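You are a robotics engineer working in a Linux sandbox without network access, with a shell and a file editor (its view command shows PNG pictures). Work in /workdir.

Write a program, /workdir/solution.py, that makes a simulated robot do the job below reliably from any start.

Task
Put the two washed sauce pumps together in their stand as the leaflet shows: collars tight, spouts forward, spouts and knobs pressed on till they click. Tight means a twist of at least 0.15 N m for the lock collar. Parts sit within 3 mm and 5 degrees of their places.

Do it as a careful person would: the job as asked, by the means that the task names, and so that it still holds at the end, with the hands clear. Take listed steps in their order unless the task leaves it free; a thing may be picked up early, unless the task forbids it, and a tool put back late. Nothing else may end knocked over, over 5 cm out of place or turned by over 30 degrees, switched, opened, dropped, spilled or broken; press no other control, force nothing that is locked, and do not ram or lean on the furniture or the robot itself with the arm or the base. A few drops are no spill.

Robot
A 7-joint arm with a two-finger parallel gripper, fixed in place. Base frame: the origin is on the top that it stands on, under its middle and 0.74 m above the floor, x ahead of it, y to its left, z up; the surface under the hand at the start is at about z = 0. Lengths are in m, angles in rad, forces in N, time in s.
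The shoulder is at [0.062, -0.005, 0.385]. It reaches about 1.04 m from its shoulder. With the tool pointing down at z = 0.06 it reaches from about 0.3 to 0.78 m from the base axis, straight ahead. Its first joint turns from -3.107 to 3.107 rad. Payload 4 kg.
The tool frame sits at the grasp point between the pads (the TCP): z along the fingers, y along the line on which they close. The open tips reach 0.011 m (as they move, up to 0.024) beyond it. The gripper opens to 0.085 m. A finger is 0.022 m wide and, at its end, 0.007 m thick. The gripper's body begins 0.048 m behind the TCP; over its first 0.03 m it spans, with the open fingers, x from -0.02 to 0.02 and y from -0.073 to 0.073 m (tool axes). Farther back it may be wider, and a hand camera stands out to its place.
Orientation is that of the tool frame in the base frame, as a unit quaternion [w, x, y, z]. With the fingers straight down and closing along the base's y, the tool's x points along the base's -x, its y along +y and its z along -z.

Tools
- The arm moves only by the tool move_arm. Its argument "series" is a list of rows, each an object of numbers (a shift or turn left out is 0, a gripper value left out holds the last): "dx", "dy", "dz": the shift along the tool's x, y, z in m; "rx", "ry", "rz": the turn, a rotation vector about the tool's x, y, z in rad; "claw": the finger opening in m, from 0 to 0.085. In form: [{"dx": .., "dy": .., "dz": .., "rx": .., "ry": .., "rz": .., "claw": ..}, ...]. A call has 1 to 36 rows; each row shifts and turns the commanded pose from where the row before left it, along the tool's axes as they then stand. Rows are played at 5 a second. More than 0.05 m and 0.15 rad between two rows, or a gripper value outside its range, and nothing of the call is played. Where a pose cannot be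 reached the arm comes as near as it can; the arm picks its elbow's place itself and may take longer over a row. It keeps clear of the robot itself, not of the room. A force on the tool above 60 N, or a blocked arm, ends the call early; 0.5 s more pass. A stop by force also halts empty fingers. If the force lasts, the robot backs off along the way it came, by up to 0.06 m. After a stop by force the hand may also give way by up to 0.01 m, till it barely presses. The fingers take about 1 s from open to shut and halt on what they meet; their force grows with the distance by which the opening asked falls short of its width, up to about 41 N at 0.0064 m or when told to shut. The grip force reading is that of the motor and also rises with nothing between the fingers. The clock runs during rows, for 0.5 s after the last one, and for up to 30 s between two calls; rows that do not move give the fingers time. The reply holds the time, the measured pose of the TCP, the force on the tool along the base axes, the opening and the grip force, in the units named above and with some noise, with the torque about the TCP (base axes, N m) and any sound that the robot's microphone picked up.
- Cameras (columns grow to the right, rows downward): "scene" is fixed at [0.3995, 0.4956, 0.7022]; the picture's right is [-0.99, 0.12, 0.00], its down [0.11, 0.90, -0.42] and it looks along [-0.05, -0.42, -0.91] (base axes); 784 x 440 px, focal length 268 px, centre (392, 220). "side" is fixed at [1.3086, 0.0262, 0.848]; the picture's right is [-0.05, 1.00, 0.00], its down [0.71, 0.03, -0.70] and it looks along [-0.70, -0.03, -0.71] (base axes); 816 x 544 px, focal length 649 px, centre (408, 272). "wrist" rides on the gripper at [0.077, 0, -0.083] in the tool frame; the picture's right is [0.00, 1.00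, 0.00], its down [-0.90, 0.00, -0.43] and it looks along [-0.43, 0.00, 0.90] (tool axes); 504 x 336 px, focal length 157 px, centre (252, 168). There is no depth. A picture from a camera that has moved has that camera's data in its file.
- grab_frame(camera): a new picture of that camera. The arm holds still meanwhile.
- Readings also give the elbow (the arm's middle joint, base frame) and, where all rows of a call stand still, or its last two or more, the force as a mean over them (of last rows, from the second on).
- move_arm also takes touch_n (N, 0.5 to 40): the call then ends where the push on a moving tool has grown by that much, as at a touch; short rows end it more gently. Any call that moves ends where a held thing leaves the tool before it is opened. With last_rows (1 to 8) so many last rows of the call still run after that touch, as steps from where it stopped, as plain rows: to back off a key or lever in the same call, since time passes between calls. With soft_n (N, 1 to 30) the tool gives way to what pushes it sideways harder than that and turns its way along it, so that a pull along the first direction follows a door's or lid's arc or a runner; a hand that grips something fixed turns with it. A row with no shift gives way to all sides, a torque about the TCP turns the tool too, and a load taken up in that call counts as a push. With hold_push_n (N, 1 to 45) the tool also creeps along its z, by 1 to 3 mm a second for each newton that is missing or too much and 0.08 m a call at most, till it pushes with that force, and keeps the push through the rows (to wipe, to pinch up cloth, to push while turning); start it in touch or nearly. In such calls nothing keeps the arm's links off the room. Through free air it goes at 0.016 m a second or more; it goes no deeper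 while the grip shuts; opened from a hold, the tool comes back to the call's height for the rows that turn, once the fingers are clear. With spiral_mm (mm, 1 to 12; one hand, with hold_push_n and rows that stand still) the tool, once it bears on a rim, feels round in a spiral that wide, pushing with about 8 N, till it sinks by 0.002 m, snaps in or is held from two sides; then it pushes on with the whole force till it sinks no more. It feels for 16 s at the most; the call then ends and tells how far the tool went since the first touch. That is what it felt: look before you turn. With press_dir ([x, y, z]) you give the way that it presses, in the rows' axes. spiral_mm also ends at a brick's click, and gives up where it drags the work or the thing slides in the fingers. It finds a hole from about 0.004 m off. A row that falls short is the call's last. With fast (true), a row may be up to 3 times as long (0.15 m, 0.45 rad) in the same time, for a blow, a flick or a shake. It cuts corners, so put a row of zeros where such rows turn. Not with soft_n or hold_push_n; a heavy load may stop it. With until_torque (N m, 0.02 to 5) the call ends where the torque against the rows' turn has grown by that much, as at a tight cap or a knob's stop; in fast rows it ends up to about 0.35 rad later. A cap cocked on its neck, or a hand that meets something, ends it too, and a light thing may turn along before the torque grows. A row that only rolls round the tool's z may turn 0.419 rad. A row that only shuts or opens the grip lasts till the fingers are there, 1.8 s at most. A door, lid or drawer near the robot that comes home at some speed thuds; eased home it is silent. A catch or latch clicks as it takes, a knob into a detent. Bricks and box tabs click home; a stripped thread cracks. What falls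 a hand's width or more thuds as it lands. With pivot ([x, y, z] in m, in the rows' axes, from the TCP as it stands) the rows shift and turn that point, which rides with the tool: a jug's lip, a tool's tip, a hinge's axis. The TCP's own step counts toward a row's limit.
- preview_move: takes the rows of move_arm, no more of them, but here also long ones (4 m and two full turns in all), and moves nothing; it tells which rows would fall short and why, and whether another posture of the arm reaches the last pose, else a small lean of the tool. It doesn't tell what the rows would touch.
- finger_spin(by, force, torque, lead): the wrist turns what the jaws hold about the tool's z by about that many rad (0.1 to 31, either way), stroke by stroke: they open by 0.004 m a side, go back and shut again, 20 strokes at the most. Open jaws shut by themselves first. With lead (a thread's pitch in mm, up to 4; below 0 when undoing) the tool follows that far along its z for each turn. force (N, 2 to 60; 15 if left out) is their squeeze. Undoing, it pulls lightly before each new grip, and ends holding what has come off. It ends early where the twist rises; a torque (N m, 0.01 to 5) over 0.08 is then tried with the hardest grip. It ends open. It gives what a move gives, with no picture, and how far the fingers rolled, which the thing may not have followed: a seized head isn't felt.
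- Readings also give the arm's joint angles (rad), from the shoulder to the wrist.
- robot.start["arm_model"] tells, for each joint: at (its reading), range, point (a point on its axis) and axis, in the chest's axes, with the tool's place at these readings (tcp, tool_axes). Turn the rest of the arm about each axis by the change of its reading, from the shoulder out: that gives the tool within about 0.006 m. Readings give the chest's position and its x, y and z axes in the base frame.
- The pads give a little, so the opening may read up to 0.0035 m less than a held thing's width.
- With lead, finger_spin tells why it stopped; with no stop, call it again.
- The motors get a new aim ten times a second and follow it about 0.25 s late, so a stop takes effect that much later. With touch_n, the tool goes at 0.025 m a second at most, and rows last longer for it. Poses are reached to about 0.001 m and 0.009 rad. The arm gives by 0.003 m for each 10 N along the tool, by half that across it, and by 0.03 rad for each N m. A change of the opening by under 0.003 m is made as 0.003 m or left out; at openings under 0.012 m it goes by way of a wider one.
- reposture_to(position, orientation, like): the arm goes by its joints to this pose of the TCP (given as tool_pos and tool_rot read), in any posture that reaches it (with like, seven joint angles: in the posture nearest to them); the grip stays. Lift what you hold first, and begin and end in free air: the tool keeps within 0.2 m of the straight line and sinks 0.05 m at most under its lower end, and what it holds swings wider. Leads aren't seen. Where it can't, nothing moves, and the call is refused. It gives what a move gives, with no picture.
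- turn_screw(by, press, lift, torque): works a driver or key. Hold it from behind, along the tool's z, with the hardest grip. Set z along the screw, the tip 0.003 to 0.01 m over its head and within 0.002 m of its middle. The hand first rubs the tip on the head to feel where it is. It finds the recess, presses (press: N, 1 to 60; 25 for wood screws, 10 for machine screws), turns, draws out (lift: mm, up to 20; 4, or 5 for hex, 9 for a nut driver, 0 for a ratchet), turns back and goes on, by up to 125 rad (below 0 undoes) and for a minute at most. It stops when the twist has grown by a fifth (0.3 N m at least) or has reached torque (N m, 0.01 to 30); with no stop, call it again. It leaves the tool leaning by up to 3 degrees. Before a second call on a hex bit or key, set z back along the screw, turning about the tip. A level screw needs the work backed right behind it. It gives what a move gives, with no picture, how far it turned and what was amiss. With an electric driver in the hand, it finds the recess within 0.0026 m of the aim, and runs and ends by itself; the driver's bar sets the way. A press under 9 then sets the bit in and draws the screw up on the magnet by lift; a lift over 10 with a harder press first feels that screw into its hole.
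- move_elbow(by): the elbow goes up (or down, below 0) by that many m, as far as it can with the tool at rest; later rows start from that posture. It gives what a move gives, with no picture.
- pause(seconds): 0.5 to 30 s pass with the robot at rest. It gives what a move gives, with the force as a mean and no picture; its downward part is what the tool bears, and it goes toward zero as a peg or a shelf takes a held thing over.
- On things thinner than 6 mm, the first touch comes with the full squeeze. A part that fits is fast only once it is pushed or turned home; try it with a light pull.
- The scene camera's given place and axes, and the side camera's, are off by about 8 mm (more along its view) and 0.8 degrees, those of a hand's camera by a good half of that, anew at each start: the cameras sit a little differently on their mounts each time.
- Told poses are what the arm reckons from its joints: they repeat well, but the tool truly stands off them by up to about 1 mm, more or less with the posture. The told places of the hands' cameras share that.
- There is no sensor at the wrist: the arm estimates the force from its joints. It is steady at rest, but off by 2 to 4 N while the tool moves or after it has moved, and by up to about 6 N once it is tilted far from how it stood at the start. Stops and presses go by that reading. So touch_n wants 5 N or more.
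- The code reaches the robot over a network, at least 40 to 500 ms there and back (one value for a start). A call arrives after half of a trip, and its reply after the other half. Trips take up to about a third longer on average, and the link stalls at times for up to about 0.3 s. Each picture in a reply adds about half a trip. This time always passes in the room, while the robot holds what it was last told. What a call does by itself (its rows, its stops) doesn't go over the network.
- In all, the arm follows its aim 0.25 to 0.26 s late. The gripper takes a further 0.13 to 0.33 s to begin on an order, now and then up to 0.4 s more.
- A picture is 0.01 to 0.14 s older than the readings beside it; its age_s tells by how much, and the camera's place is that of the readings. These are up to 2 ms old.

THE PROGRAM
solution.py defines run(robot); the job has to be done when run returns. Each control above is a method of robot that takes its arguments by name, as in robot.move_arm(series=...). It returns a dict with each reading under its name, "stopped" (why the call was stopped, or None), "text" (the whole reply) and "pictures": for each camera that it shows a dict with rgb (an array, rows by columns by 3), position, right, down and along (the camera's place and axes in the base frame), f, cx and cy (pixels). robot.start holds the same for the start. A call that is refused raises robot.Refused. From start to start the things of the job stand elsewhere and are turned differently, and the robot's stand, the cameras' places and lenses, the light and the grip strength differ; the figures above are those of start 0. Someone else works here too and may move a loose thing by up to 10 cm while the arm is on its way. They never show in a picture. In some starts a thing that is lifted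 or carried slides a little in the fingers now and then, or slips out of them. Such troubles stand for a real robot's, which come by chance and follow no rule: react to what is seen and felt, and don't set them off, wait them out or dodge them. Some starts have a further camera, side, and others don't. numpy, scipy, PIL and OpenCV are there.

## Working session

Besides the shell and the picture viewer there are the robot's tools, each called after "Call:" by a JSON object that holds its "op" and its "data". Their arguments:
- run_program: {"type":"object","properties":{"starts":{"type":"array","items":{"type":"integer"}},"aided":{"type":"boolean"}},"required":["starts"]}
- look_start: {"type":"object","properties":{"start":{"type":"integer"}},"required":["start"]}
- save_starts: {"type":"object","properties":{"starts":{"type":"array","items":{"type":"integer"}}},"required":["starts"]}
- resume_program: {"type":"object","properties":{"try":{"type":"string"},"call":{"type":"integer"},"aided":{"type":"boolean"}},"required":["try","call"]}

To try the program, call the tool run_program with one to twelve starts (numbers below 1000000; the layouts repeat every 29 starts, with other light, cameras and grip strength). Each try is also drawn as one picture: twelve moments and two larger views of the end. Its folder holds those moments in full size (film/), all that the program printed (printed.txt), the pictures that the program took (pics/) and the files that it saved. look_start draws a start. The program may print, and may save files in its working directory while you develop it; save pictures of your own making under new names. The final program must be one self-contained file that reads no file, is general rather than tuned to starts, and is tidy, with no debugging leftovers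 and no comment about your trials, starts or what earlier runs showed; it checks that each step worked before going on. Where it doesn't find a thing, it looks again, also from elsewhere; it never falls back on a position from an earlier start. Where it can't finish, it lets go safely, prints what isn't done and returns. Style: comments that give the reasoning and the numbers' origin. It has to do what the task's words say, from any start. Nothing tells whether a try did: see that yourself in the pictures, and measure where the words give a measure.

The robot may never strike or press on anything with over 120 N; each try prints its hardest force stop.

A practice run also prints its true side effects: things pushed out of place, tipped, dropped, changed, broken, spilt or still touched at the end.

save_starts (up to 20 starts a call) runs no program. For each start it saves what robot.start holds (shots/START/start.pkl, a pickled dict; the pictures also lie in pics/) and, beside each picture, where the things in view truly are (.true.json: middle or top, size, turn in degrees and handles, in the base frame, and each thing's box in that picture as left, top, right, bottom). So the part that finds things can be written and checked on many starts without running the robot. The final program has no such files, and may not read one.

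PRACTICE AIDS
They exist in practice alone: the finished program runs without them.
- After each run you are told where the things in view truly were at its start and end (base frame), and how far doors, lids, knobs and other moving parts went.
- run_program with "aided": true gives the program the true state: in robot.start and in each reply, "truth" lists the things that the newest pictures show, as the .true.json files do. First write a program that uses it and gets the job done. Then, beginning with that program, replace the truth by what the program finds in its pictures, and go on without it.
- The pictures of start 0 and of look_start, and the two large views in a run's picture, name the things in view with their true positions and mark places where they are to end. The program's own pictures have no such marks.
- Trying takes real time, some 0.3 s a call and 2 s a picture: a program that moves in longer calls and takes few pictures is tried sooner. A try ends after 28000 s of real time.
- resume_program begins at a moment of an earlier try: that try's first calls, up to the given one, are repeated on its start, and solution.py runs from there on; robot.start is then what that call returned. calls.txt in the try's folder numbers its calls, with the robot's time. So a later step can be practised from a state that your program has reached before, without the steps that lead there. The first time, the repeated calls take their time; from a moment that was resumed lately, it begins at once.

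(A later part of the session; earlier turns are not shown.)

```bash
cd /workdir && cat src/j_handle.py; cat dev/sum.sh; grep -n "p10[5-9]\|p11[0-9]\|p12[0-4]" runs/035_start171/log.txt | cut -c1-260
```

```text
# ---------------------------------------------------------------------------
# Finding a part again, taking it and setting it down.
# ---------------------------------------------------------------------------

def look_twice(room, point, distance, target=None):
    """Two near pictures from different directions, which tell heights too."""
    views = [room.look_at(point, distance, target=target)]
    with contextlib.suppress(Trouble):
        views.append(room.look_at(point, distance, unlike=views, target=target))
    return views


def find_near(room, kind, point, views, reach, left_out=None, hints=()):
    """A thing of that kind within reach of a point, on the table or on a pump's plate, or None."""
    frame = room.of(STAND)[0].T
    centre = apply(inv(frame), point)[:2]
    sweep = Sweep(views, frame, centre - reach, centre + reach, 2 * MM)
    hints = [left_out.T] if left_out else hints
    grounds = [MAT_TOP / 2]
    if kind.radius < 60 * MM and any(t.mounted and norm(t.middle - point) < 0.2 for t in room.of(COVER)):
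        grounds.insert(0 if point[2] > 0.1 and left_out else 1, PLATE_TOP)
    # Unless one may have fallen, the usual ways to rest are tried first.
    for fallen, ground in itertools.product((False, True)[kind in room.lost:], grounds):
        for thing in find_parts(sweep, room.others(left_out), {kind: 1}, fallen, ground, hints):
            return thing
    return None


MOUTH = np.array([(x, y, 108) for x in range(-42, 43, 6) for y in range(-20, 21, 5)]) * MM
# On a wall, the grey values stray from a smooth shading by up to 5 %; in a mouth by 10 to 40 %.
OPEN = 0.07


def openness(T, views, others):
    """How unevenly lit the face is that a jar's pose has for the mouth; None if it isn't in sight."""
    P, found = apply(T, MOUTH), []
    for view in views:
        shown = view.shows(P, others)
        if shown.mean() > 0.7 and unit(view.T[:3, 3] - P.mean(0)) @ T[:3, 2] > 0.4:
            grey, at = view.at(view.image, view.project(P[shown])[None])[0].mean(1), MOUTH[shown, :2]
            smooth = np.c_[np.ones(len(at)), at, at ** 2]
            found.append(np.std(grey - smooth @ np.linalg.lstsq(smooth, grey, rcond=None)[0]) / grey.mean())
    return max(found, default=None)


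def find_mouth(room, jar):
    """A jar is as long as it is high, so its outline doesn't tell which of four faces is open.
    If it is none of those that can be seen, then it is one of the others."""
    others, rated = room.others(jar), []
    poses = [turned(JAR, jar.T, rot(k * np.pi / 2 * jar.T[:3, 1])) for k in range(4)]
    for T in sorted(poses, key=tilt_of):
        if tilt_of(T) < 135 * DEG and openness(T, jar.views, others) is None:
            with contextlib.suppress(Trouble):
                jar.views.append(room.look_at(apply(T, MOUTH).mean(0), 0.2, EZ + T[:3, 2], target=jar))
        rated.append((openness(T, jar.views, others) or OPEN, T))
        if tilt_of(T) < 45 * DEG and rated[-1][0] >= OPEN:
            break
    jar.T = max(rated, key=lambda face: face[0])[1]
    if jar.T is not poses[0]:
        fit(jar, jar.views, others, spread(3, 3, 2, 2), COARSE)


def inspect(room, thing):
    """Measure a loose thing from near by. Someone may have moved it, or one of its neighbours,
    by up to 0.1 m; it is then found again or given up as lost."""
    for _ in range(3):
        point = thing.middle
        views = look_twice(room, point, 0.15 + 0.9 * thing.kind.radius, thing)
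        seen = find_near(room, thing.kind, point, views, 0.025, thing)
        seen = seen or find_near(room, thing.kind, point, views, 0.14, thing)
        if seen is None:
            room.lose(thing)
            raise Trouble(f'the {thing.kind.name} is no longer where it was')
        thing.T, thing.level, thing.views = seen.T, seen.level, views
        for other in room.others(thing):
            if other.kind in KIT and not other.mounted and norm(other.middle - point) < 0.22:
                edges, share = support(other, views, room.others())
                if share > 0.7 and edges < 0.15:
                    other.T = (find_near(room, other.kind, other.middle, views, 0.14, other) or other).T
        if norm(thing.middle - point) < 0.04:
            break
    if thing.kind is JAR:
        find_mouth(room, thing)


def hunt(room, kind, hints):
    """Look for a missing part: round the place where one was lost, then over the whole bench.
    hints are poses that it may have dropped into."""
    count = len(room.of(kind))
    if kind in room.lost:
        point = room.lost[kind] * (1, 1, 0)
        views = []
        for wish in (EZ, EZ + 0.7 * EY, EZ - 0.7 * EY, EZ + 0.7 * EX):
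            with contextlib.suppress(Trouble):
                views.append(room.look_at(point, 0.3, room.of(STAND)[0].T[:3, :3] @ wish, views))
        thing = views and find_near(room, kind, point, views, 0.22, hints=hints)
        if thing:
            room.things.append(thing)
            return
    for distance in (0.3, 0.39):
        frame = room.of(STAND)[0].T
        search_bench(room, frame, look_over(room, frame, distance), True)
        if len(room.of(kind)) > count:
            return
    raise Missing(f'no {kind.name} was found')


def reach_for(room, choices):
    """Go to just before the first of these plans' grips that the arm can get to."""
    if abs(room.arm.angles[4]) > 2:
        room.untangle()
    for plan in itertools.islice(choices, 12):
        way = room.way_to(backed(plan.tool, BACK_OFF), plan.opening)
        if way and room.arm.can_follow(way + [plan.tool, shifted(plan.tool, EZ * LIFT)]):
            room.go(way, plan.opening)
            return plan
    return None


def close_on(room, tool, width):
    """Go the last stretch to a grip, wary of a touch, and shut the fingers on that width."""
    arm = room.arm
    # The force reading wanders by 4 N in motion, so 11 N is a sure touch.
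    touched = arm.feel(tool, 11)
    if not touched:
        arm.settle(tool)
        opening = arm.width
        arm.jaws(0)
        if abs(arm.width - width) < 3.5 * MM and arm.width > MM:
            return
        arm.jaws(opening)
    arm.follow([backed(tool, BACK_OFF)], stride=0.02)
    raise Trouble('the hand met something on its way in' if touched else 'the fingers missed the part')


def take(room, thing, plan, lift=LIFT):
    """From just before the grip: check the part once more, grip it and lift it."""
    arm, others = room.arm, room.others(thing)
    view = room.snap()
    thing.T = plan.part
    fit(thing, thing.views + [view] * 2, others, spread(2, 0.1, 0.1, 3) if thing.level else spread(2, 1, 2, 3))
    edges, share = support(thing, [view], others)
    if (share > 0.4 and edges < 0.18) or gap(thing.T, plan.part)[0] > 6 * MM:
        raise Trouble(f'the {thing.kind.name} was moved')
    close_on(room, thing.T @ inv(plan.part) @ plan.tool, plan.hold[2])
    room.held, room.hold, room.origin = thing, plan.hold, arm.T
    arm.clicked = thing.cramped = False
    room.in_hand = between_pads(inv(arm.T) @ thing.T, plan.hold)
    arm.follow([shifted(arm.T, EZ * lift)], stride=0.02)


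def between_pads(T, hold):
    """A part's pose in the tool frame, once the pads have drawn its hold into their middle plane."""
    a, b = apply(T, hold[:2])
    middle, way = (a + b) / 2, unit(b - a)
    return pose(middle * (1, 0, 1), between(way, unit(way * (1, 0, 1)))) @ pose(-middle) @ T


def measure_in_hand(room, view):
    """The part can only have slid along the pads and turned between them."""
    kind, others, axes = room.held.kind, room.others(), view.tool[:3, :3]
    # A small part hardly shows its lean, and has no weight to speak of that would swing it.
    swing = (3 if kind.radius > 35 * MM else 0.5) * DEG
    doubt = np.array([1.2 * MM, 0.3 * MM, 0.5 * MM, 0.5 * DEG, swing, 0.5 * DEG])
    if room.hold[3] is None and kind.turns:
        # Held by a round section, it may also have turned about that.
        doubt[3:] = np.maximum(doubt[3:], 5 * DEG * np.abs(room.in_hand[:3, 2]))
    start, grip = view.held.T, view.tool @ up(tip_reach(room.hold[2]) - 8 * MM)
    fits = []
    for slide, angle in itertools.product((0, 4 * MM, 9 * MM), (0, 9 * DEG, -9 * DEG)):
        view.held.T = shifted(grip @ turn(EY, angle) @ inv(grip) @ start, -EZ * slide)
        loose = (2.5 if slide else 1, 1, 4 if slide else 1, 1, 4 * DEG / swing if angle else 1, 1)
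        fit(view.held, [view], others, doubt * loose, COARSE, axes)
        # A looser fit always looks a little better; a slide, and more so a swing, has to be plain.
        fits.append((support(view.held, [view], others)[0] - 0.05 * bool(slide) - 0.1 * bool(angle), view.held.T))
    room.in_hand = between_pads(inv(view.tool) @ max(fits, key=lambda fit: fit[0])[1], room.hold)
    view.held.T = room.held.T = view.tool @ room.in_hand


def aiming_pose(room, place):
    """The tool's pose over a place; a little aside, if the camera then sees the mouth past the part."""
    over = shifted(place.T, EZ * (place.entry + HOVER)) @ inv(room.in_hand)
    mouth = apply(place.T, [(x * MM, y * MM, place.entry) for x in (-9, 9) for y in (-9, 9)])
    obstacles, away = room.obstacles(), unit(over[:3, 0] * (-1, -1, 0))
    for aside in (0, 10, 20, 30) if place.play else ():
        T = shifted(over, away * aside * MM)
        back = inv(T @ room.in_hand)
        if (not room.held.kind.hides(apply(back, mouth), apply(back @ T, LENS)).any()
                and np.isfinite(strain(T)) and obstacles.hand_room(T, room.arm.width, room.load()) > 8 * MM):
            return T
    return over


def take_aim(room, place):
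    """From above a place, measure the part and its host in one picture, so that the errors of
    camera and arm cancel. Gives the tool's poses where the two first meet and at the end."""
    view = room.snap()
    measure_in_hand(room, view)
    goal = place.T
    if place.play:
        host = Thing(place.host.kind, place.host.T)
        fit(host, [view], room.others(place.host), spread(1.2, 0.4, 0.1, 0.7))
        goal = host.T @ place.offset
    mouth = shifted(goal, EZ * place.entry)
    if place.guide:
        rod = Thing(place.guide.kind, goal @ inv(place.T) @ place.guide.T)
        fit(rod, [view], room.others(place.guide), spread(0.5, 0.1, 0.4, 1))
        mouth[:2, 3] = apply(rod.T, EZ * rod.kind.points[:, 2].max())[:2]
    return mouth @ inv(room.in_hand), goal @ inv(room.in_hand)


# After a touch the hand gives way by up to 2 mm; the lowest rim stands 8 mm above its seat.
SEATED = 4.2 * MM


def work_in(room, place, mouth, seat):
    """Lower the part to its seat. Where it stands on a rim, feel round for the way in: first
    along the camera's line of sight, where the aim is least sure. Gives how far it is still up."""
    arm = room.arm

    def on_line(height, aside):
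        T = blend(seat, mouth, np.clip((height - seat[2, 3]) / max(place.entry, MM), 0, 1))
        T[2, 3] = height
        return shifted(T, aside)

    def sink(height, aside):
        arm.settle(on_line(height, aside))
        arm.feel(on_line(seat[2, 3] - place.beyond, aside), 7)
        return arm.T[2, 3]

    if place.shallow:
        # Touch the rim on purpose first. No error in height can then pass for being in.
        aside = unit(mouth[:3, 1] * (1, 1, 0)) * 3.5 * MM
        arm.follow([on_line(mouth[2, 3] + 7 * MM, aside)], stride=0.02)
        error = sink(mouth[2, 3] + 7 * MM, aside) - mouth[2, 3]
        if error > -4.5 * MM:
            mouth, seat = shifted(mouth, EZ * error), shifted(seat, EZ * error)
        arm.follow([on_line(mouth[2, 3] + 3 * MM, aside)])
    else:
        arm.follow([shifted(mouth, EZ * 3 * MM)], stride=0.02)
    sight = unit((arm.T[:3, :3] @ -LENS) * (1, 1, 0))
    pattern = [rot(angle * DEG * EZ) @ sight * ring * 1.2 * place.play for ring, angle in (
        (1, 0), (1, 180), (1, 90), (1, 270), (1.5, 45), (1.5, 225), (1.5, 135), (1.5, 315), (2, 0), (2, 180))]
    centre, steps = np.zeros(3), list(pattern)
    height = sink(mouth[2, 3] + 3 * MM, centre)
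    while place.play and height > seat[2, 3] + SEATED and steps:
        aside = centre + steps.pop(0)
        arm.play([shifted(arm.T, EZ * 2.5 * MM)])
        reached = sink(height + 2.5 * MM, aside)
        if reached < height - SEATED:
            centre, height, steps = aside, reached, list(pattern)
    return arm.T[2, 3] - seat[2, 3]


def let_go(room, opening):
    arm = room.arm
    thing, room.held = room.held, None
    thing.T = arm.T @ room.in_hand
    arm.jaws(opening)
    arm.follow([backed(arm.T, BACK_OFF)], stride=0.02)


def set_down(room, place, opening, forces=()):
    """Carry the held part to a place and set it down there; push it home with these forces."""
    arm, kind = room.arm, room.held.kind
    for _ in range(3):
        room.travel(aiming_pose(room, place))
        mouth, seat = take_aim(room, place)
        if gap(arm.T, mouth)[1] > 2 * DEG:
            # The part hangs askew. Set it straight, and measure again from there.
            arm.follow([aiming_pose(room, place)])
            mouth, seat = take_aim(room, place)
        if abs(arm.width - room.hold[2]) > 4 * MM:
            raise Slipped('the fingers no longer hold the part')
        if norm((arm.T - mouth)[:2, 3]) > 6 * MM:
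            arm.follow([shifted(mouth, EZ * (HOVER - 10 * MM))], stride=0.02)
        short = work_in(room, place, mouth, seat)
        # A part that is well on its rod can't fall off, and finds the rest of the way when let go.
        if short < SEATED or not place.play or (place.guide and short < place.entry - 35 * MM):
            if forces:
                arm.press(forces)
            let_go(room, opening)
            return
        arm.follow([shifted(arm.T, EZ * (place.entry + HOVER - short))], stride=0.02)
    raise Trouble(f'the {kind.name} would not go in')


def put_aside(room):
    """Free the hand safely: set the part back where it was taken."""
    arm = room.arm
    # It may be part way into a bore or onto a rod, and has to come straight up out of that.
    for _ in range(4):
        if room.obstacles().hand_room(arm.T, arm.width, room.load()) < 10 * MM and arm.T[2, 3] < 0.3:
            arm.follow([shifted(arm.T, EZ * 0.03)], stride=0.02)
    room.travel(shifted(room.origin, EZ * LIFT))
    arm.feel(shifted(room.origin, -EZ * 2 * MM), 7)
    let_go(room, min(room.hold[2] + 12 * MM, 0.085))


def move_aside(room, thing, rests):
    """Lay a loose thing on one of these rests; whether there was a grip for that."""
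    inspect(room, thing)
    plan = reach_for(room, sure_plans(room, thing, rests))
    if plan:
        take(room, thing, plan)
        set_down(room, plan.place, plan.release)
    return bool(plan)


def easiest_lift(room, thing, things):
    """What it would cost to lay a thing aside if these were the things on the bench."""
    then = copy.copy(room)
    then.things = things
    return next((plan.cost for plan in plans(then, thing, all_rests(then, thing))), np.inf)


def make_room(room, thing):
    """Move away the loose neighbour that is most in the way of the hand. Where that would not
    help, allow the grips for a cramped spot."""
    def helps(*gone):
        return np.isfinite(easiest_lift(room, thing, room.others(*gone)))

    near = [t for t in room.others(thing) if t.kind in KIT and not t.mounted and distance_between(t, thing) < 0.12]
    if near and helps(*near):
        for other in sorted(near, key=lambda t: (not helps(t), distance_between(t, thing) - t.middle[2] / 2)):
            rests = []
            for rest in all_rests(room, other):
                apart = distance_between(Thing(other.kind, rest.T), thing)
                if apart > distance_between(other, thing) + 0.02:
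                    rests.append(dataclasses.replace(rest, onward=60 * max(0.12 - apart, 0)))
            if move_aside(room, other, rests):
                return
    if thing.cramped:
        raise Trouble(f'no grip on the {thing.kind.name} was found')
    thing.cramped = True
#!/bin/bash
for d in "$@"; do echo "#### $d"; grep -v "inhand\|aim mouth\|measured\| way\|took" $d/log.txt | awk '/!!|RECOV|ELBOW|UNTANG|end|MAKE|hunted|Trace|Error/ || (/HEARD/ && !/snap/) || (/plan/ && $5>7) || (/short/ && ($5>3||$5<-3)) || (/seen/ && substr($NF,2)<0.47) || /survey/' | cut -c1-170 | head -${N:-40}; done
157: 674 1160 p106  measured cover [514.3 30.9 81.4] y46 t0.6 err[0.3 -1.1 0.4] off[0.5 -0.5]
158: 674 1160 p106  accept yellow knob [501.7 17.4 196.4] y91 t0.5 err[-0.3 -0.6 0.4] rel [-2.6 -0.2 -0.1]  b0.76
159: 674 1160 p106 == knob pressed on yel  real 1677
160: 682 1173 p106 HEARD snap
161: 686 1178 p106 == valve in place red  real 1715
162: 694 1188 p108  seen valve [475.4 93.9 6.9] y-43 t90.0 err[0.4 -1.1 -0.1] b0.65
163: 696 1201 p108  plan 18.6 w14 lean 15/15 open 36/26 -> stand rest t90
164: 704 1213 p109  took valve [475.3 93.9 6.9] y-42 t90.0 err[0.3 -1.1 -0.1] moved [-0.1 -0.0 -0.0] w13.2
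165: 704 1213 p109  way 25 foot [44, 43, 42, 40, 39, 38, 37, 36, 35]
166: 708 1217 p110  inhand valve [308.0 379.9 33.0] y-75 t80.0 err[3.0 -6.1 -4.0] d [3.9 -0.0 8.5] [  0.  -10.1  -0. ] s0.40
167: 708 1217 p110  aim mouth [0.0 0.0 0.0] seat [0.0 0.0 0.0]
168: 711 1221 p111  inhand valve [307.4 378.8 41.7] y-76 t89.6 err[2.4 -5.2 -5.3] d [0.7 -0.0 -0.1] [ 0.  -0.1 -0. ] s0.41
169: 711 1221 p111  aim mouth [0.0 0.0 -0.0] seat [0.0 0.0 -0.0]
170: 716 1228 p111  short 0.1 off [0.9 0.4]
171: 726 1240 p113  seen valve [317.7 378.2 6.9] y-73 t90.0 err[0.7 -0.8 -0.1] b0.68
172: 728 1254 p113  plan 17.4 w14 lean 0/0 open 36/26 -> stand rest t90
173: 736 1266 p114  took valve [317.8 378.3 6.9] y-73 t90.0 err[0.8 -0.7 -0.1] moved [0.1 0.1 0.0] w13.2
174: 740 1269 p115  inhand valve [308.2 379.0 41.3] y-75 t89.8 err[0.2 -0.0 -0.7] d [0.5 0.0 0.1] [-0.  -0.1 -0. ] s0.53
175: 740 1269 p115  aim mouth [0.0 0.0 0.0] seat [0.0 0.0 0.0]
176: 745 1277 p115  short -0.2 off [0.1 0.4]
177: 755 1290 p117  seen valve [308.3 378.5 6.9] y-74 t90.0 err[0.3 -0.5 -0.1] b0.65
178: 757 1306 p117  plan 17.4 w14 lean 0/0 open 36/26 -> stand rest t90
179: 765 1319 p118  took valve [308.3 378.6 6.9] y-75 t90.0 err[0.3 -0.4 -0.1] moved [0.0 0.1 -0.0] w13.2
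180: 769 1322 p119  inhand valve [308.0 379.0 41.6] y-75 t90.0 err[1.0 0.0 -0.4] d [0.2 0.0 0.1] [-0.  -0.2 -0. ] s0.52
181: 769 1322 p119  aim mouth [0.0 0.0 0.0] seat [0.0 0.0 0.0]
182: 774 1329 p119  short -0.3 off [-0.2 0.1]
183: 785 1342 p121  seen valve [308.5 378.2 6.9] y-74 t90.0 err[1.5 -0.8 -0.1] b0.73
184: 788 1360 p121  raised [-38.8 134.1 106.9] tool [-0.1 0.0 -0.1]
185: 791 1364 p121  raised [-1.1 69.1 45.1] tool [0.2 -0.1 0.0]
186: 793 1366 p121  plan 11.6 w14 lean 60/30 open 36/26 -> parts mat rest t0
187: 796 1372 p122 ELBOW [-177.5 -38.0 342.0] [-0.4  1.7 -0.9  2.  -0.8  0.1  2.8]
188: 801 1378 p122  took valve [308.3 378.1 6.9] y-74 t90.0 err[1.3 -0.9 -0.1] moved [-0.2 -0.1 -0.0] w13.2
189: 801 1378 p122  way 24 foot [44, 43, 40, 38, 37, 37, 38, 39, 43]
190: 802 1380 p122  raised [0.9 2.9 5.0] tool [0.0 -0.1 -0.1]
191: 805 1385 p122  raised [-17.0 168.9 95.7] tool [0.3 0.1 0.3]
192: 809 1391 p123  inhand valve [348.8 236.7 53.2] y164 t0.2 err[0.8 -0.3 0.2] d [0.1 -0.0 0.2] [-0. -0. -0.] s0.51
193: 809 1391 p123  aim mouth [0.0 0.0 0.0] seat [0.0 0.0 0.0]
194: 814 1398 p123  short 0.3 off [0.1 -0.3]
```

```bash
cd /workdir && cat dev/trace.py | head -150; ls runs/035_start171/state | sort -n | tr '\n' ' '; sed -n 1,400p src/f_room.py
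```

```text
import pickle,time,os,traceback
NAMES={'sauce jar':JAR,'pump cover':COVER,'valve ball':BALL,'pump plunger':PLUNGER,'lock collar':COLLAR,'portion ring':RING,'outlet valve':VALVE,'sauce spout':SPOUT,'ketchup knob':RED_KNOB,'mustard knob':YELLOW_KNOB}
G=dict(t=0,n=0,pic=0,t0=time.time(),truth=None,done=set(),room=None,meta=[],depth=0)
LOG=open('log.txt','w',buffering=1); CALLS=open('moves.txt','w',buffering=1)
def log(*a): print('%4d %4.0f p%d'%(G['n'],G['t'],G['pic']),*a,file=LOG)
def mm(v): return '['+' '.join('%.1f'%x for x in np.asarray(v)*1000)+']'
def lean_(T): return np.arccos(np.clip(-T[2,2],-1,1))/DEG
def show(t):
    o='%s %s y%.0f t%.1f'%(t.kind.name,mm(t.middle),yaw_of(t.T)/DEG,tilt_of(t.T)/DEG)
    c=t.middle
    d=[c-np.array(x['centre']) for x in G['truth'] or [] if NAMES.get(x['name']) is t.kind]
    return o+(' err'+mm(min(d,key=norm)) if d and min(map(norm,d))<0.03 else '')
class Spy:
    def __init__(s,r): s.r=r; s.start=r.start; s.Refused=r.Refused
    def __getattr__(s,n):
        def f(**k):
            G['n']+=1
            out=getattr(s.r,n)(**k)
            if 't' in out: G['t']=out['t']
            if n=='grab_frame':
                G['pic']+=1; G['truth']=out.get('truth'); room=G['room']
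                G['meta'].append(dict(n=G['n'],pic={a:b for a,b in out['pictures']['wrist'].items() if a!='rgb'},png=cv2.imencode('.png',out['pictures']['wrist']['rgb'])[1],tool=room.arm.T,lens=room.arm.lens,width=room.arm.width,mount=room.arm.mount.copy(),truth=G['truth'],
                    things=[(t.kind.name,t.T,t.mounted) for t in room.others()],held=room.held and (room.held.kind.name,room.in_hand)))
            elif n!='preview_move':
                print(G['n'],'%.1f'%G['t'],n,len(k.get('series',())),{a:b for a,b in k.items() if a not in('series','press_dir')} or '',mm(out['tool_pos']),'F',np.round(out['force'],1).tolist(),'M',np.round(out['torque'],2).tolist(),'w%.1f'%(out['gripper_width']*1000),'e',np.round(out['elbow'],2).tolist(),'j',np.round(out['joint angles'][3:],1).tolist(),out.get('heard') or '',(out['stopped'] or '')[:70],out.get('fingers rolled',''),file=CALLS)
                e=out['elbow']
                room=G['room']; S=room and room.of(SURROUNDINGS)
                if S and (apply(inv(S[0].T),e)[0]<-0.52 or e[2]<0.36) and G['n']>G.get('el',-99)+15: log('ELBOW',mm(apply(inv(S[0].T),e)),np.round(out['joint angles'],1)); G['el']=G['n']
                if n=='move_elbow': log(' raised',mm(np.array(e)-G['e']),'tool',mm(np.array(out['tool_pos'])-room.arm.T[:3,3]))
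                G['e']=np.array(e)
                if out.get('heard'): log('HEARD',out['heard'])
            elif 'would fall short' in out: print(G['n'],'preview',str(out['would fall short'])[:200],file=CALLS)
            return out
        return f
def wrap_(owner,name,after=None,before=None):
    f=owner[name] if isinstance(owner,dict) else getattr(owner,name)
    def g(*a,**k):
        if before: before(*a,**k)
        try: r=f(*a,**k)
        except Trouble as e:
            if not getattr(e,'told',0): log('!!',name,e); e.told=1
            raise
        if after: after(r,*a,**k)
        return r
    owner.__setitem__(name,g) if isinstance(owner,dict) else setattr(owner,name,g)
g_=globals()
def pdesc(p,*a):
    if p is None: return log(' no plan')
    log(' plan %.1f w%.0f lean %.0f/%.0f open %.0f/%.0f -> %s%s'%(p.cost,p.hold[2]*1000,lean_(p.tool),lean_(p.place.T@inv(p.part)@p.tool),p.opening*1000,p.release*1000,p.place.host.kind.name,' rest t%.0f'%(tilt_of(p.place.T)/DEG) if p.place.onward else ''))
wrap_(g_,'inspect',lambda r,room,t:log(' seen',show(t),'b%.2f'%belief(t,t.views,room.others())))
wrap_(g_,'reach_for',pdesc)
def rdesc(w,start,goal,obs,width,load=None):
    if load and w and G['room'].held: z=[apply(T@load[1],load[0].points)[:,2].min() for T in w]; log(' way',len(w),'foot',[int(1000*z[int(k)]) for k in np.linspace(0,len(z)-1,min(9,len(z)))]) if max(z)>0.2 or len(w)>12 else 0
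    if w is None: log(' no way')
wrap_(g_,'route',rdesc)
wrap_(g_,'take',lambda r,room,t,p,*a:log(' took',show(t),'moved',mm(t.middle-apply(p.part,t.kind.middle)),'w%.1f'%(room.arm.width*1000)))
def b_(room,view): G['ih']=room.in_hand
wrap_(g_,'measure_in_hand',lambda r,room,v:log(' inhand',show(room.held),'d',mm(apply(room.in_hand,room.held.kind.middle)-apply(G['ih'],room.held.kind.middle)),np.round(rotvec(room.in_hand[:3,:3]@G['ih'][:3,:3].T)/DEG,1),'s%.2f'%support(v.held,[v],room.others())[0]),b_)
wrap_(g_,'take_aim',lambda r,room,p:log(' aim mouth',mm((r[0]@room.in_hand-p.T)[:3,3]),'seat',mm((r[1]@room.in_hand-p.T)[:3,3])))
wrap_(g_,'work_in',lambda r,room,p,m,s:log(' short %.1f'%(r*1000),'off',mm((room.arm.T-s)[:2,3])))
wrap_(g_,'recover',None,lambda room,t:log('RECOVER',t))
wrap_(g_,'hunt',lambda r,room,k,h:log(' hunted',[show(t) for t in room.loose(k)]))
wrap_(g_,'make_room',None,lambda room,t:log('MAKE ROOM'))
wrap_(Pump,'measure',lambda r,p:log(' measured',*[show(p.parts[k])+' off'+mm(apply(inv(p.stand.T@p.bay),p.parts[k].T[:3,3])[:2]) for k in (COVER,) if k in p.parts]))
wrap_(Pump,'accept',None,lambda p,t,o=None:log(' accept',show(t),'rel',mm(apply(inv(p.place(t.kind).T),t.T[:3,3])),'%.1f'%(yaw_of(inv(p.place(t.kind).T)@t.T)/DEG) if t.kind.turns else '','b%.2f'%belief(t,t.views,p.room.others(t)) if t.views else ''))
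wrap_(Pump,'collar_height',lambda r,*a:log(' collar high %.1f'%(r*1000)))
ALL={k.name:k for k in list(KIT)+[STAND,LEAFLET,PEDESTAL,JAR_MAT,PARTS_MAT,BLUE_MAT,SURROUNDINGS]}
class Pk(pickle.Pickler):
    def persistent_id(s,o): return ('k',o.name) if isinstance(o,Kind) else ('r',0) if isinstance(o,Spy) else ('v',0) if isinstance(o,View) else None
class Upk(pickle.Unpickler):
    def persistent_load(s,p): return ALL[p[1]] if p[0]=='k' else G['robot'] if p[0]=='r' else None
def dump(room,action,tries):
    if 'pumps' not in G: return
    name=getattr(action,'func',action).__name__+' '+' '.join(a.name for a in getattr(action,'args',()) if isinstance(a,Kind))
    log('==',name,'real %.0f'%(time.time()-G['t0']))
    os.makedirs('state',exist_ok=True)
    st=dict(things=[(id(t),t.kind,t.T,t.mounted,t.level) for t in room.things],mount=room.arm.mount,pumps=[(id(p.stand),p.bay,p.knob,{k:id(t) for k,t in p.parts.items()},p.offsets,set(G['done'])) for p in G['pumps']])
    Pk(open('state/%d.pkl'%G['n'],'wb')).dump(st)
wrap_(g_,'persevere',None,dump)
def before_asm(room,pumps): G['pumps']=pumps; log('survey',[k.name for k in missing_parts(room)],mm(room.arm.mount[:3]))
wrap_(g_,'assemble',None,before_asm)
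wrap_(Room,'untangle',lambda r,room:log(' untangled',np.round(room.arm.angles,1)),lambda room:log('UNTANGLE',np.round(room.arm.angles,1)))
room_init=Room.__init__
def init(s,r): room_init(s,r); G['room']=s
Room.__init__=init
steps0=Pump.steps
def steps(p):
    def noted(name,action):
        def f(): action(); G['done'].add((p.knob.name,name))
        f.__name__=name+' '+p.knob.name[:3]; return f
    return [[(n,noted(n,a)) for n,a in some if (p.knob.name,n) not in G.get('skip',())] for some in steps0(p)]
Pump.steps=steps
real_run=run
RESUME=None
def run(robot):
    robot=G['robot']=Spy(robot)
    try:
        if RESUME:
            st=Upk(open(RESUME,'rb')).load(); room=Room(robot); room.floor=0; room.arm.mount[:]=st['mount']; by={}
            for i,k,T,m,l in st['things']: by[i]=Thing(k,T); by[i].mounted,by[i].level=m,l
            room.things=list(by.values()); pumps=[]
            for s,bay,knob,parts,offs,done in st['pumps']:
                p=Pump(room,by[s],bay[1,3],knob); p.parts={k:by[i] for k,i in parts.items()}; p.offsets=offs; pumps.append(p); G['skip']=G.get('skip',set())|{d if isinstance(d,tuple) else (knob.name,d) for d in done}
            G['done']|=G['skip']; print(assemble(room,pumps))
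        else: real_run(robot)
    except Exception: traceback.print_exc(file=LOG); raise
    finally: pickle.dump(G['meta'],open('meta.pkl','wb')); log('end real %.0f'%(time.time()-G['t0']))
61.pkl 96.pkl 131.pkl 216.pkl 251.pkl 283.pkl 318.pkl 351.pkl 387.pkl 432.pkl 448.pkl 464.pkl 497.pkl 513.pkl 548.pkl 583.pkl 623.pkl 636.pkl 674.pkl 686.pkl 897.pkl 940.pkl 1043.pkl 1153.pkl 1172.pkl 

# ---------------------------------------------------------------------------
# The room: what stands where, free ways through it, and places to look from.
# ---------------------------------------------------------------------------

# Room to spare on the way: the arm cuts corners by about a centimetre at full speed.
TRAVEL_ROOM = 18 * MM
# The table's back edge, at the wall, is 0.6 m behind the stand; 2 cm more are kept free.
WALL = 0.58
# Half the thickness of the forearm and the elbow, with a centimetre to spare.
ARM_RADIUS = 55 * MM


class Obstacles:
    """Points on everything that the hand has to keep clear of, over a level floor."""

    def __init__(self, things, floor=0.0):
        self.points = np.vstack([apply(t.T, t.kind.points) for t in things])
        self.things, self.floor = things, floor
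        self.wall = next((inv(t.T)[0] for t in things if t.kind is SURROUNDINGS), np.array([0, 0, 0, 1.0]))

    def tree(self):
        return cKDTree(self.points)

    def around(self, point, radius):
        """The same, but quicker to ask, for a hand that stays near a point."""
        near = copy.copy(self)
        near.points = self.points[norm(self.points - point) < radius]
        return near

    def from_wall(self, P):
        return P @ self.wall[:3] + self.wall[3] + WALL

    def forearm_room(self, T):
        """How far the lower half of the forearm is from them at these tool poses."""
        wrist, elbow = wrist_and_elbow(T)
        P = np.linspace(wrist, (wrist + elbow) / 2, 4)
        return self.tree.query(P, distance_upper_bound=ARM_RADIUS + 2 * TRAVEL_ROOM)[0].min(0) - ARM_RADIUS

    def room(self, shape, corners, T, enough):
        """How far a shape at a pose is from them; more than enough is not worked out."""
        world = apply(T, corners)
        low, high = world.min(0) - enough, world.max(0) + enough
        P = self.points
        for k in (2, 0, 1):
            P = P[(P[:, k] > low[k]) & (P[:, k] < high[k])]
        least = min(world[:, 2].min() - self.floor, self.from_wall(world).min(), enough)
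        if low[2] < MAT_TOP:
            least = min(least, (world[:, 2] - ground_under(world, self.things)).min())
        return min(least, shape.distance(apply(inv(T), P)).min()) if len(P) else least

    def hand_room(self, T, width, load=None, enough=TRAVEL_ROOM):
        """The same for the hand, and for a load in it: a kind and its pose in the tool frame."""
        shape = hand(round(width / MM))
        least = min(self.room(shape, shape.corners, T, enough), self.forearm_room(T))
        if load:
            least = min(least, self.room(load[0], load[0].points, T @ load[1], enough))
        return least


def at_height(point, height):
    return np.r_[point[:2], height, point[3:]]


def chart_points(a, b):
    """From one chart point to another, both included, about half a row apart."""
    change = np.abs(b - a)
    length = norm(change[:3] * (1, max(a[0], b[0]) + 0.2, 1)) + HAND_LENGTH * norm(change[4:])
    return np.linspace(a, b, int(max(length / 0.025, (change[1] + change[3]) / 0.12)) + 2)


def chart_line(*corners):
    """Poses along straight lines between chart points, the first left out."""
    return [from_chart(p) for a, b in zip(corners, corners[1:]) for p in chart_points(a, b)[1:]]


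def route(start, goal, obstacles, width, load=None):
    """A free way from a chart point to a pose, or None. A part is carried low over the bench and
    raised only where it has to be, since one that falls from high up can bounce off the bench."""
    end = to_chart(goal)

    def free(poses, needed=TRAVEL_ROOM - 2 * MM):
        return all(obstacles.hand_room(T, width, load) >= needed for T in poses)

    def way_out(point):
        """A spot at or beside a point from which the hand can go straight up; under the leaning
        leaflet it can't. Next to the point itself the way can't have more room than that has."""
        needed = min(obstacles.hand_room(from_chart(point), width, load) - 2 * MM, 4 * MM)
        for reach, angle in [(0, 0), *itertools.product((0.03, 0.06, 0.1), np.arange(8) * np.pi / 4)]:
            spot = point + np.r_[reach * np.cos(angle), reach * np.sin(angle) / point[0], np.zeros(4)]
            if free(chart_line(point, spot, at_height(spot, max(spot[2], 0.33))), needed):
                return spot
        return None

    direct = chart_line(start, end)
    if (load is None or end[2] < start[2]) and free(direct):
        return direct[:-1] + [goal]
    first, last = way_out(start), way_out(end)
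    if first is None or last is None:
        return None
    points = chart_points(first, at_height(last, first[2]))
    for k in range(1, len(points)):
        while not free([from_chart(points[k])]):
            points[k:, 2] += 0.015
            if points[k, 2] > 0.56:
                return None
    # Each climb is a steep ramp that ends a step early, so that a cut corner does no harm.
    points[:, 2] = np.r_[points[1:, 2], max(points[-1, 2], last[2])]
    for k in range(len(points) - 2, -1, -1):
        points[k, 2] = max(points[k, 2], points[k + 1, 2] - 0.04)
    # The ramps may lead under something that overhangs; then the way goes over at its full height.
    for over in (points, [at_height(first, points[-1, 2]), points[-1]], [at_height(p, 0.42) for p in (first, last)]):
        if free(chart_line(*over)[:-1], 10 * MM):
            return chart_line(start, first, *over, last, end)[:-1] + [goal]
    return None


def travel_cost(start, T):
    """Roughly the seconds that it takes from a chart point to a pose."""
    change = np.abs(to_chart(T) - start)
    return max(norm(change[:3] * (1, 0.5, 1)) / 0.23, (change[3] + norm(change[4:])) / 0.67)


def tool_turns():
    """Tool orientations to choose from: upright, or leaning by 20 or 40 degrees."""
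    leans = [np.eye(3)] + [rot(lean * DEG * np.array([np.cos(a), np.sin(a), 0]))
                           for lean in (20, 40) for a in np.arange(8) * np.pi / 4]
    return np.array([lean @ rot(a * EZ) @ DOWN for lean in leans for a in np.arange(12) * np.pi / 6])


TOOL_TURNS = tool_turns()
# The camera's place in the tool frame, and a line of sight from it that the fingers leave
# free: 17 degrees off the tool's axis, a little above the middle of the picture.
LENS, SIGHT = np.array([0.077, 0, -0.083]), np.array([-0.29, 0, 0.957])


class Room:
    """What the robot knows of the things round it, and its moves among them."""

    def __init__(self, robot):
        self.arm = Arm(robot)
        # What the survey finds: the things, and the y of the ketchup bay in the stand's frame.
        self.things, self.ketchup = [], None
        # The part in the hand, its pose there, the hold on it, and the tool's pose when it was taken.
        self.held = self.in_hand = self.hold = self.origin = None
        # Where a part of each kind was last known to be, and a height that the hand keeps above.
        self.lost, self.floor = {}, 0.0

    def of(self, kind):
        return [t for t in self.things if t.kind is kind]

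    def loose(self, kind):
        return [t for t in self.of(kind) if not t.mounted]

    def lose(self, thing):
        self.things.remove(thing)
        self.lost[thing.kind] = thing.middle

    def others(self, *left_out):
        return [t for t in self.things if t is not self.held and t not in left_out]

    def obstacles(self, *left_out):
        return Obstacles(self.others(*left_out), self.floor)

    def load(self):
        return self.held and (self.held.kind, self.in_hand)

    def snap(self):
        view = self.arm.snap()
        if self.held:
            self.held.T = view.tool @ self.in_hand
            view.held = Thing(self.held.kind, self.held.T)
        return view

    def way_to(self, T, opening=None):
        width = max(self.arm.width, opening or 0)
        return route(self.arm.chart(), T, self.obstacles(), width, self.load())

    def go(self, way, opening=None):
        """Follow a way. As the hand turns, the elbow may sag aside towards the wall or the bench.
        The hand then waits while it is raised, which leaves it up to 75 mm off its highest place."""
        arm, obstacles, least = self.arm, self.obstacles(), 0
        while way:
            elbows, highest = arm.foresee(way)[0], wrist_and_elbow(np.array(way))[1]
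            near = (obstacles.from_wall(elbows) < ARM_RADIUS) | (elbows[:, 2] < 0.48)
            count = max(min(np.flatnonzero(near & (norm(elbows - highest) > 0.075)), default=len(way)), least)
            if count:
                if (least or self.held) and not arm.can_follow(way[:count]):
                    raise Tangled("the arm's joints would run into their stops")
                arm.follow(way[:count], opening)
            way, least = way[count:], 4
            if way:
                arm.read(arm.call('move_elbow', by=0.3))

    def untangle(self):
        """Back to the plain posture, with the elbow up and the wrist not flipped over. The hand
        first goes high and leans out in line with the forearm, where it hardly swings in this."""
        arm, here = self.arm, to_chart(self.arm.T)
        way = route(here, from_chart([0.4, here[1], 0.4, here[3], 0, -50 * DEG]), self.obstacles(), arm.width)
        with contextlib.suppress(Tangled):
            arm.follow(way or [arm.T])
        if arm.T[2, 3] > 0.35:
            _, bearing, _, roll, *_ = map(float, to_chart(arm.T))
            arm.read(arm.call('reposture_to', position=arm.reply['tool_pos'], orientation=arm.reply['tool_rot'],
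                              like=[bearing, 0.35, 0, 1.8, 0, 0.2, roll - np.pi]))

    def travel(self, T, opening=None):
        way = self.way_to(T, opening)
        if way is None:
            raise Trouble('no free way was found')
        self.go(way, opening)

    def look_at(self, point, distance=0.2, wish=EZ, unlike=(), target=None, side=np.zeros(3)):
        """Take a picture of a point from about that far and from about the wished direction,
        from another one than these earlier pictures, with the camera on that side of the hand."""
        toward = np.tile(-TOOL_TURNS @ SIGHT, (3, 1))
        extra = np.repeat([0, 0.06, 0.13], len(TOOL_TURNS))
        eyes = point + toward * (distance + extra)[:, None]
        poses = np.tile(np.eye(4), (len(eyes), 1, 1))
        poses[:, :3, :3] = np.tile(TOOL_TURNS, (3, 1, 1))
        poses[:, :3, 3] = eyes - poses[:, :3, :3] @ LENS
        cost = strain(poses) + 25 * extra + 12 * (1 - toward @ unit(wish)) + 3 * (1 + poses[:, 2, 2])
        cost -= 6 * poses[:, :3, 0] @ side
        for view in unlike:
            apart = np.arccos(np.clip(toward @ unit(view.T[:3, 3] - point), -1, 1))
            cost += 4 * np.maximum(1 - apart / (30 * DEG), 0)
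        start, obstacles = self.arm.chart(), self.obstacles()
        order = [k for k in np.argsort(cost) if np.isfinite(cost[k])]
        order.sort(key=lambda k: cost[k] + 0.35 * travel_cost(start, poses[k]))
        blocks = [(t.kind, inv(t.T)) for t in self.others(target)]

        def usable(k):
            ahead = [point + 0.02 * toward[k]]
            return (obstacles.hand_room(poses[k], self.arm.width, self.load()) >= TRAVEL_ROOM
                    and not any(kind.hides(apply(back, ahead), apply(back, eyes[k]))[0] for kind, back in blocks))

        best = None
        for way in filter(None, (self.way_to(poses[k]) for k in itertools.islice(filter(usable, order), 11))):
            # With joint 5 near a quarter turn, the next move may flip the wrist over.
            plain = abs(self.arm.foresee(way)[1][4]) < 1.2
            if (plain or best is None) and self.arm.can_follow(way):
                best = way
                if plain:
                    break
        if best is None:
            raise Trouble('no place to look from was found')
        self.go(best)
        return self.snap()
```

```bash
cd /workdir && cat src/e_arm.py; cat dev/t20.py | head -60
```

```text
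# ---------------------------------------------------------------------------
# The arm: what it reaches, and its moves.
# ---------------------------------------------------------------------------

class Trouble(Exception):
    """A step went wrong; looking again and starting the step anew may mend it."""


class Slipped(Trouble):
    """The part has left the hand."""


class Tangled(Trouble):
    """The arm's present posture doesn't let it go on."""


class Missing(Trouble):
    """A part was not found anywhere on the bench."""


# From the arm's model: the shoulder, and the lengths to elbow, wrist and TCP.
SHOULDER = np.array([0.06, 0, 0.385])
UPPER_ARM, FOREARM, HAND_LENGTH = 0.4208, 0.3143, 0.3095
# The elbow's range puts the wrist 0.244 to 0.735 m from the shoulder; some is kept to spare.
NEAREST, FARTHEST = 0.252, 0.725
DOWN = np.diag([-1.0, 1, -1])


def to_chart(T):
    """A tool pose as the arm feels it: the wrist's radius and bearing, the TCP's height, and
    the tool's roll and lean against that bearing. The last joint's stop lies at roll 0, so a
    straight line between two such points never runs into it."""
    wrist = T[:3, 3] - HAND_LENGTH * T[:3, 2] - SHOULDER
    bearing = np.arctan2(wrist[1], wrist[0])
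    R = rot(-bearing * EZ) @ T[:3, :3]
    lean = between(-EZ, R[:, 2])
    roll = yaw_of(lean.T @ R @ DOWN) % (2 * np.pi)
    return np.array([norm(wrist[:2]), bearing, T[2, 3], roll, *cv2.Rodrigues(lean)[0][:2, 0]])


def from_chart(point):
    """The inverse; a wrist out of reach is drawn in to the nearest radius that it has."""
    radius, bearing, height, roll = point[:4]
    R = rot(bearing * EZ) @ rot([*point[4:], 0]) @ rot(roll * EZ) @ DOWN
    rise = height - HAND_LENGTH * R[2, 2] - SHOULDER[2]
    limits = np.array([NEAREST - 4 * MM, FARTHEST + 4 * MM])
    radius = np.clip(radius, *np.sqrt(np.maximum(limits ** 2 - rise ** 2, 0)))
    p = SHOULDER + radius * np.array([np.cos(bearing), np.sin(bearing), 0]) + HAND_LENGTH * R[:, 2]
    return pose((p[0], p[1], height), R)


def wrist_and_elbow(T):
    """Where the two are at these tool poses, with the elbow as high as it goes."""
    reach = T[..., :3, 3] - HAND_LENGTH * T[..., :3, 2] - SHOULDER
    far, out = norm(reach), unit(reach * (1, 1, 0))
    cosine = (UPPER_ARM ** 2 + far ** 2 - FOREARM ** 2) / (2 * UPPER_ARM * far)
    lift = (np.arcsin(reach[..., 2] / far) + np.arccos(np.clip(cosine, -1, 1)))[..., None]
    return SHOULDER + reach, SHOULDER + UPPER_ARM * (np.cos(lift) * out + np.sin(lift) * EZ)


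def strain(T):
    """How awkward tool poses are with the elbow up: 0 for easy, infinite if out of reach."""
    wrist, elbow = wrist_and_elbow(T)
    far, forearm, side = norm(wrist - SHOULDER), unit(wrist - elbow), unit(np.cross(EZ, wrist - SHOULDER))
    Q = np.stack([np.cross(side, forearm), side, forearm], -2) @ T[..., :3, :3]
    bend = np.arccos(np.clip(Q[..., 2, 2], -1, 1))
    # Joints 5 and 7 share the twist. With the wrist nearly straight, joint 5 need not turn.
    twist = -np.arctan2(Q[..., 1, 0] - Q[..., 0, 1], Q[..., 0, 0] + Q[..., 1, 1])
    fifth = np.arctan2(-Q[..., 1, 2], np.abs(Q[..., 0, 2]) + 0.1) * np.sign(Q[..., 0, 2])
    seventh = np.maximum(np.abs(wrap(twist - np.pi) - fifth), np.abs(wrap(twist - np.pi)))

    def ramp(value, easy, limit):
        share = np.maximum((value - easy) / (limit - easy), 0)
        return np.where(share > 1, np.inf, 2 * share ** 2)

    # Joint 6 ends at 2.04 rad and joint 7 at 3.05 rad.
    return (ramp(far, 0.67, FARTHEST) + ramp(far, 0.30, NEAREST) + ramp(bend, 1.6, 1.95)
            + ramp(seventh, 2.1, 2.8) + ramp(np.abs(fifth), 0.7, 2.2))


def shifted(T, by):
    return pose(by) @ T


def row_count(A, B, stride=0.046):
    """Rows needed between two poses: one may hold 0.05 m and 0.15 rad."""
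    distance, angle = gap(A, B)
    return max(distance / stride, angle / 0.135)


def as_rows(T, poses):
    rows = []
    for goal in poses:
        step = inv(T) @ goal
        values = map(float, (*step[:3, 3], *rotvec(step[:3, :3])))
        rows.append(dict(zip(('dx', 'dy', 'dz', 'rx', 'ry', 'rz'), values)))
        T = goal
    return rows


class Arm:
    def __init__(self, robot):
        self.robot = robot
        self.mount = np.zeros(6)
        # Whether a click was heard since a part was last taken, and whether the fingers are told shut.
        self.clicked = self.shut = False
        self.read(robot.start)
        # The places told with the pictures are some mm off those that the tool's readings give.
        # The readings are what the arm moves by, so the camera's place is worked out from them.
        self.lens = inv(self.T) @ told_pose(robot.start['pictures']['wrist'])

    def call(self, control, **arguments):
        try:
            return getattr(self.robot, control)(**arguments)
        except self.robot.Refused as refusal:
            raise Trouble(f'{control} was refused ({refusal})') from refusal

    def move(self, rows, **options):
        self.read(self.call('move_arm', series=rows, **options))

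    def read(self, reply):
        turned = Rotation.from_quat(np.roll(reply['tool_rot'], -1)).as_matrix()
        self.T, self.angles = pose(reply['tool_pos'], turned), np.array(reply['joint angles'])
        self.width = min(max(reply['gripper_width'], 0), 0.085)
        self.reply, self.stop = reply, reply['stopped'] or ''
        self.clicked |= any(sound in str(reply.get('heard')) for sound in ('snap', 'click'))
        if 'left the tool' in self.stop:
            raise Slipped('the part slipped out of the fingers')

    def chart(self):
        """The present chart point; the last joint tells on which side of its stop it is."""
        point = to_chart(self.T)
        roll = self.angles[6] + np.pi
        point[3] += 2 * np.pi * round((roll - point[3]) / (2 * np.pi))
        return point

    def play(self, poses, claw=None, **options):
        """Go through poses that lie a row apart. A touch that was asked for ends it quietly."""
        for first in range(0, len(poses), 36):
            rows = as_rows(self.T, poses[first:first + 36])
            if claw is not None:
                rows[0]['claw'] = float(claw)
            self.move(rows, **options)
            if self.stop and 'as was asked' in self.stop:
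                return
            if self.stop:
                raise Trouble(f'the arm was stopped ({self.stop})')
            if any('out of reach' in key for key in self.reply):
                raise Tangled('a pose was out of reach')

    def follow(self, path, claw=None, stride=0.046):
        """Go along a path from the present pose, easing in and out."""
        path = [self.T] + list(path)
        marks = np.cumsum([0] + [row_count(a, b, stride) + 1e-6 for a, b in zip(path, path[1:])])
        speeds = np.r_[0.5, np.ones(int(np.ceil(max(marks[-1] - 1.2, 0)))), 0.5, 0.2]
        places = np.interp(np.cumsum(speeds) / speeds.sum() * marks[-1], marks, range(len(path)))
        places = [(min(int(p), len(path) - 2), p) for p in places]
        self.play([blend(path[k], path[k + 1], p - k) for k, p in places], claw)

    def foresee(self, path):
        """Where the elbow would be along a path, and the joints' angles at its end. The arm turns
        its joints as little as it can."""
        model, chest = self.robot.start['arm_model'], np.array(self.reply['chest position'])
        angles, elbows = self.angles, []
        for goal in path:
            for _ in range(2):
                motion, points, axes = pose(chest), [], []
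                for point, axis, angle in zip(np.array(model['point']), unit(model['axis']), angles - model['at']):
                    points.append(apply(motion, point))
                    axes.append(motion[:3, :3] @ axis)
                    motion = motion @ pose(point) @ turn(axis, angle) @ pose(-point)
                T = motion @ pose(model['tcp'], np.transpose(model['tool_axes']))
                rates = np.hstack([np.cross(axes, T[:3, 3] - points), axes]).T
                error = np.r_[(goal - T)[:3, 3], rotvec(goal[:3, :3] @ T[:3, :3].T)]
                angles = angles + rates.T @ np.linalg.solve(rates @ rates.T + 1e-4 * np.eye(6), error)
            elbows.append(points[3])
        return np.array(elbows), angles

    def settle(self, T):
        """A move ends about 1 mm off; small moves that follow take most of that out."""
        for _ in range(3):
            distance, angle = gap(self.T, T)
            if distance < 0.35 * MM and angle < 0.3 * DEG:
                return
            self.follow([T]) if row_count(self.T, T) > 0.2 else self.play([T])

    def feel(self, T, force=8):
        """Creep towards a pose; whether something stopped the tool on the way."""
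        count = int(np.ceil(row_count(self.T, T, 4 * MM)))
        self.play([blend(self.T, T, (k + 1) / count) for k in range(count)], touch_n=force)
        return bool(self.stop)

    def jaws(self, opening):
        self.shut = opening == 0
        self.move([{'claw': float(opening)}])

    def press(self, forces):
        """Push straight down, harder each time, until something clicks; then ease off."""
        idle = self.reply['force'][2]
        down = [float(v) for v in self.T[:3, :3].T @ -EZ]
        for force in forces:
            if self.clicked:
                break
            if force <= 45:
                self.move([{'dz': 0.0}] * 9, hold_push_n=force, press_dir=down)
            else:
                # Beyond what the robot holds by itself: the arm gives by 0.3 mm or more a newton.
                lacking = force - (self.reply['force'][2] - idle)
                self.play([shifted(self.T, -EZ * np.clip(lacking, 0, 12) * 0.3 * MM)] * 4)
        for _ in range(4):
            load = self.reply['force'][2] - idle
            if load > 7:
                self.play([shifted(self.T, EZ * load * 0.25 * MM)])

    def spin(self, **arguments):
        """Turn what is in the fingers, stroke by stroke; whether it came to the twist asked for."""
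        self.read(self.call('finger_spin', **arguments))
        return 'rose to the torque' in self.stop

    def can_follow(self, path):
        """Ask the robot whether it would keep to a path; it knows its own elbow best."""
        pick = np.unique(np.linspace(0, len(path) - 1, 30).round().astype(int))
        with contextlib.suppress(Trouble):
            rows = as_rows(self.T, [path[k] for k in pick])
            return 'would fall short' not in self.call('preview_move', series=rows)
        return False

    def snap(self):
        """A picture from the hand, once that has come to rest."""
        self.read(self.call('pause', seconds=0.5))
        picture = self.call('grab_frame', camera='wrist')['pictures']['wrist']
        return View(picture, self.T @ self.lens, self.mount, self.T, self.width)
from t8 import *
import sol
# routes with loads on cached scenes, with the neighbours as obstacles
for st in sys.argv[1:]:
    if '_' in st:
        room=fake(0); room.things=Run(st).things(int([l for l in open(Run(st).dir+'/log.txt') if 'survey' in l][0].split()[2][1:])+1); stand=room.of(STAND)[0]
    else:
        st=int(st); room=fake(st); stand=room.things[0]
        room.things+=[Thing(SURROUNDINGS,stand.T),Thing(BLUE_MAT,stand.T@flat(-0.178,-0.539))]
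    for t in list(room.things):
        if t.kind in KIT and st in range(99): square_up(t)
        if t.kind is VALVE and any(o.kind is VALVE and norm(o.middle-t.middle)<0.013 for o in room.things[:room.things.index(t)]): room.things.remove(t)
        if t.kind is COLLAR and t.T[2,2]<0: t.T=turned(COLLAR,t.T,rot(np.pi*EX))
    pumps=[Pump(room,stand,-0.0488,RED_KNOB),Pump(room,stand,0.0488,YELLOW_KNOB)]; T0=time.time(); out=[]
    def carry(thing,p):
        room.held,room.in_hand=thing,inv(p.tool)@p.part; room.arm.width=p.hold[2]
        t0=time.time(); goal=aiming_pose(room,p.place); w=route(to_chart(shifted(p.tool,EZ*LIFT)),goal,room.obstacles(),p.hold[2],room.load()); room.held=None
        if w is None: return ' NOWAY'
        z=[apply(T@room.in_hand,thing.kind.points)[:,2].min() for T in w]; bad=sum(not np.isfinite(strain(T)) for T in w)
        return ' n%d %s%s'%(len(w),[int(100*z[int(k)]) for k in np.linspace(0,len(z)-1,6)],' BAD%d'%bad if bad else '')
    def fake_move(room,thing,rests):
        p=next(sure_plans(room,thing,rests),None)
        out.append('  aside %s %s'%(thing.kind.name,p and (p.place.host.kind.name,int(tilt_of(p.place.T)/DEG),desc(p,thing.kind),carry(thing,p))))
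        if p: thing.T=p.place.T
        return bool(p)
    sol.move_aside=fake_move; clear_round_stand(room,pumps)
    for kind0 in (JAR,COVER,BALL,PLUNGER,COLLAR,RING,None,VALVE,SPOUT):
        for pump in pumps:
            kind=kind0 or pump.knob; place=pump.place(kind)
            if not room.loose(kind): out.append('no '+kind.name); continue
            thing=min(room.loose(kind),key=lambda t:norm(t.middle-place.T[:3,3])); t0=time.time(); where=np.round(apply(inv(stand.T),thing.middle)[:2]*100).astype(int)
            o=' %s %s t%d'%(kind.name,where,tilt_of(thing.T)/DEG)
            for n in range(5):
                p=next(pump.ways(thing,place),None)
                if p is None:
                    o+=' NONE'
                    try: make_room(room,thing); continue
                    except Trouble: n=9; break
                o+=' -> %s %s'%(p.place.host.kind.name[:3]+'%d'%(tilt_of(p.place.T)/DEG+.5) if p.place.onward else '',desc(p,kind))+carry(thing,p); thing.T=p.place.T
                if not p.place.onward: break
            if n or p.cost>6 or 'NOWAY' in o or 'BAD' in o or st==7: out.append(o+' %.0fs'%(time.time()-t0))
            thing.T=place.T; pump.accept(thing,place.offset if kind is not BALL else flat(-0.017,0,0.004))
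    print(st,'%.0fs'%(time.time()-T0),'\n   '.join(out),flush=True)
```

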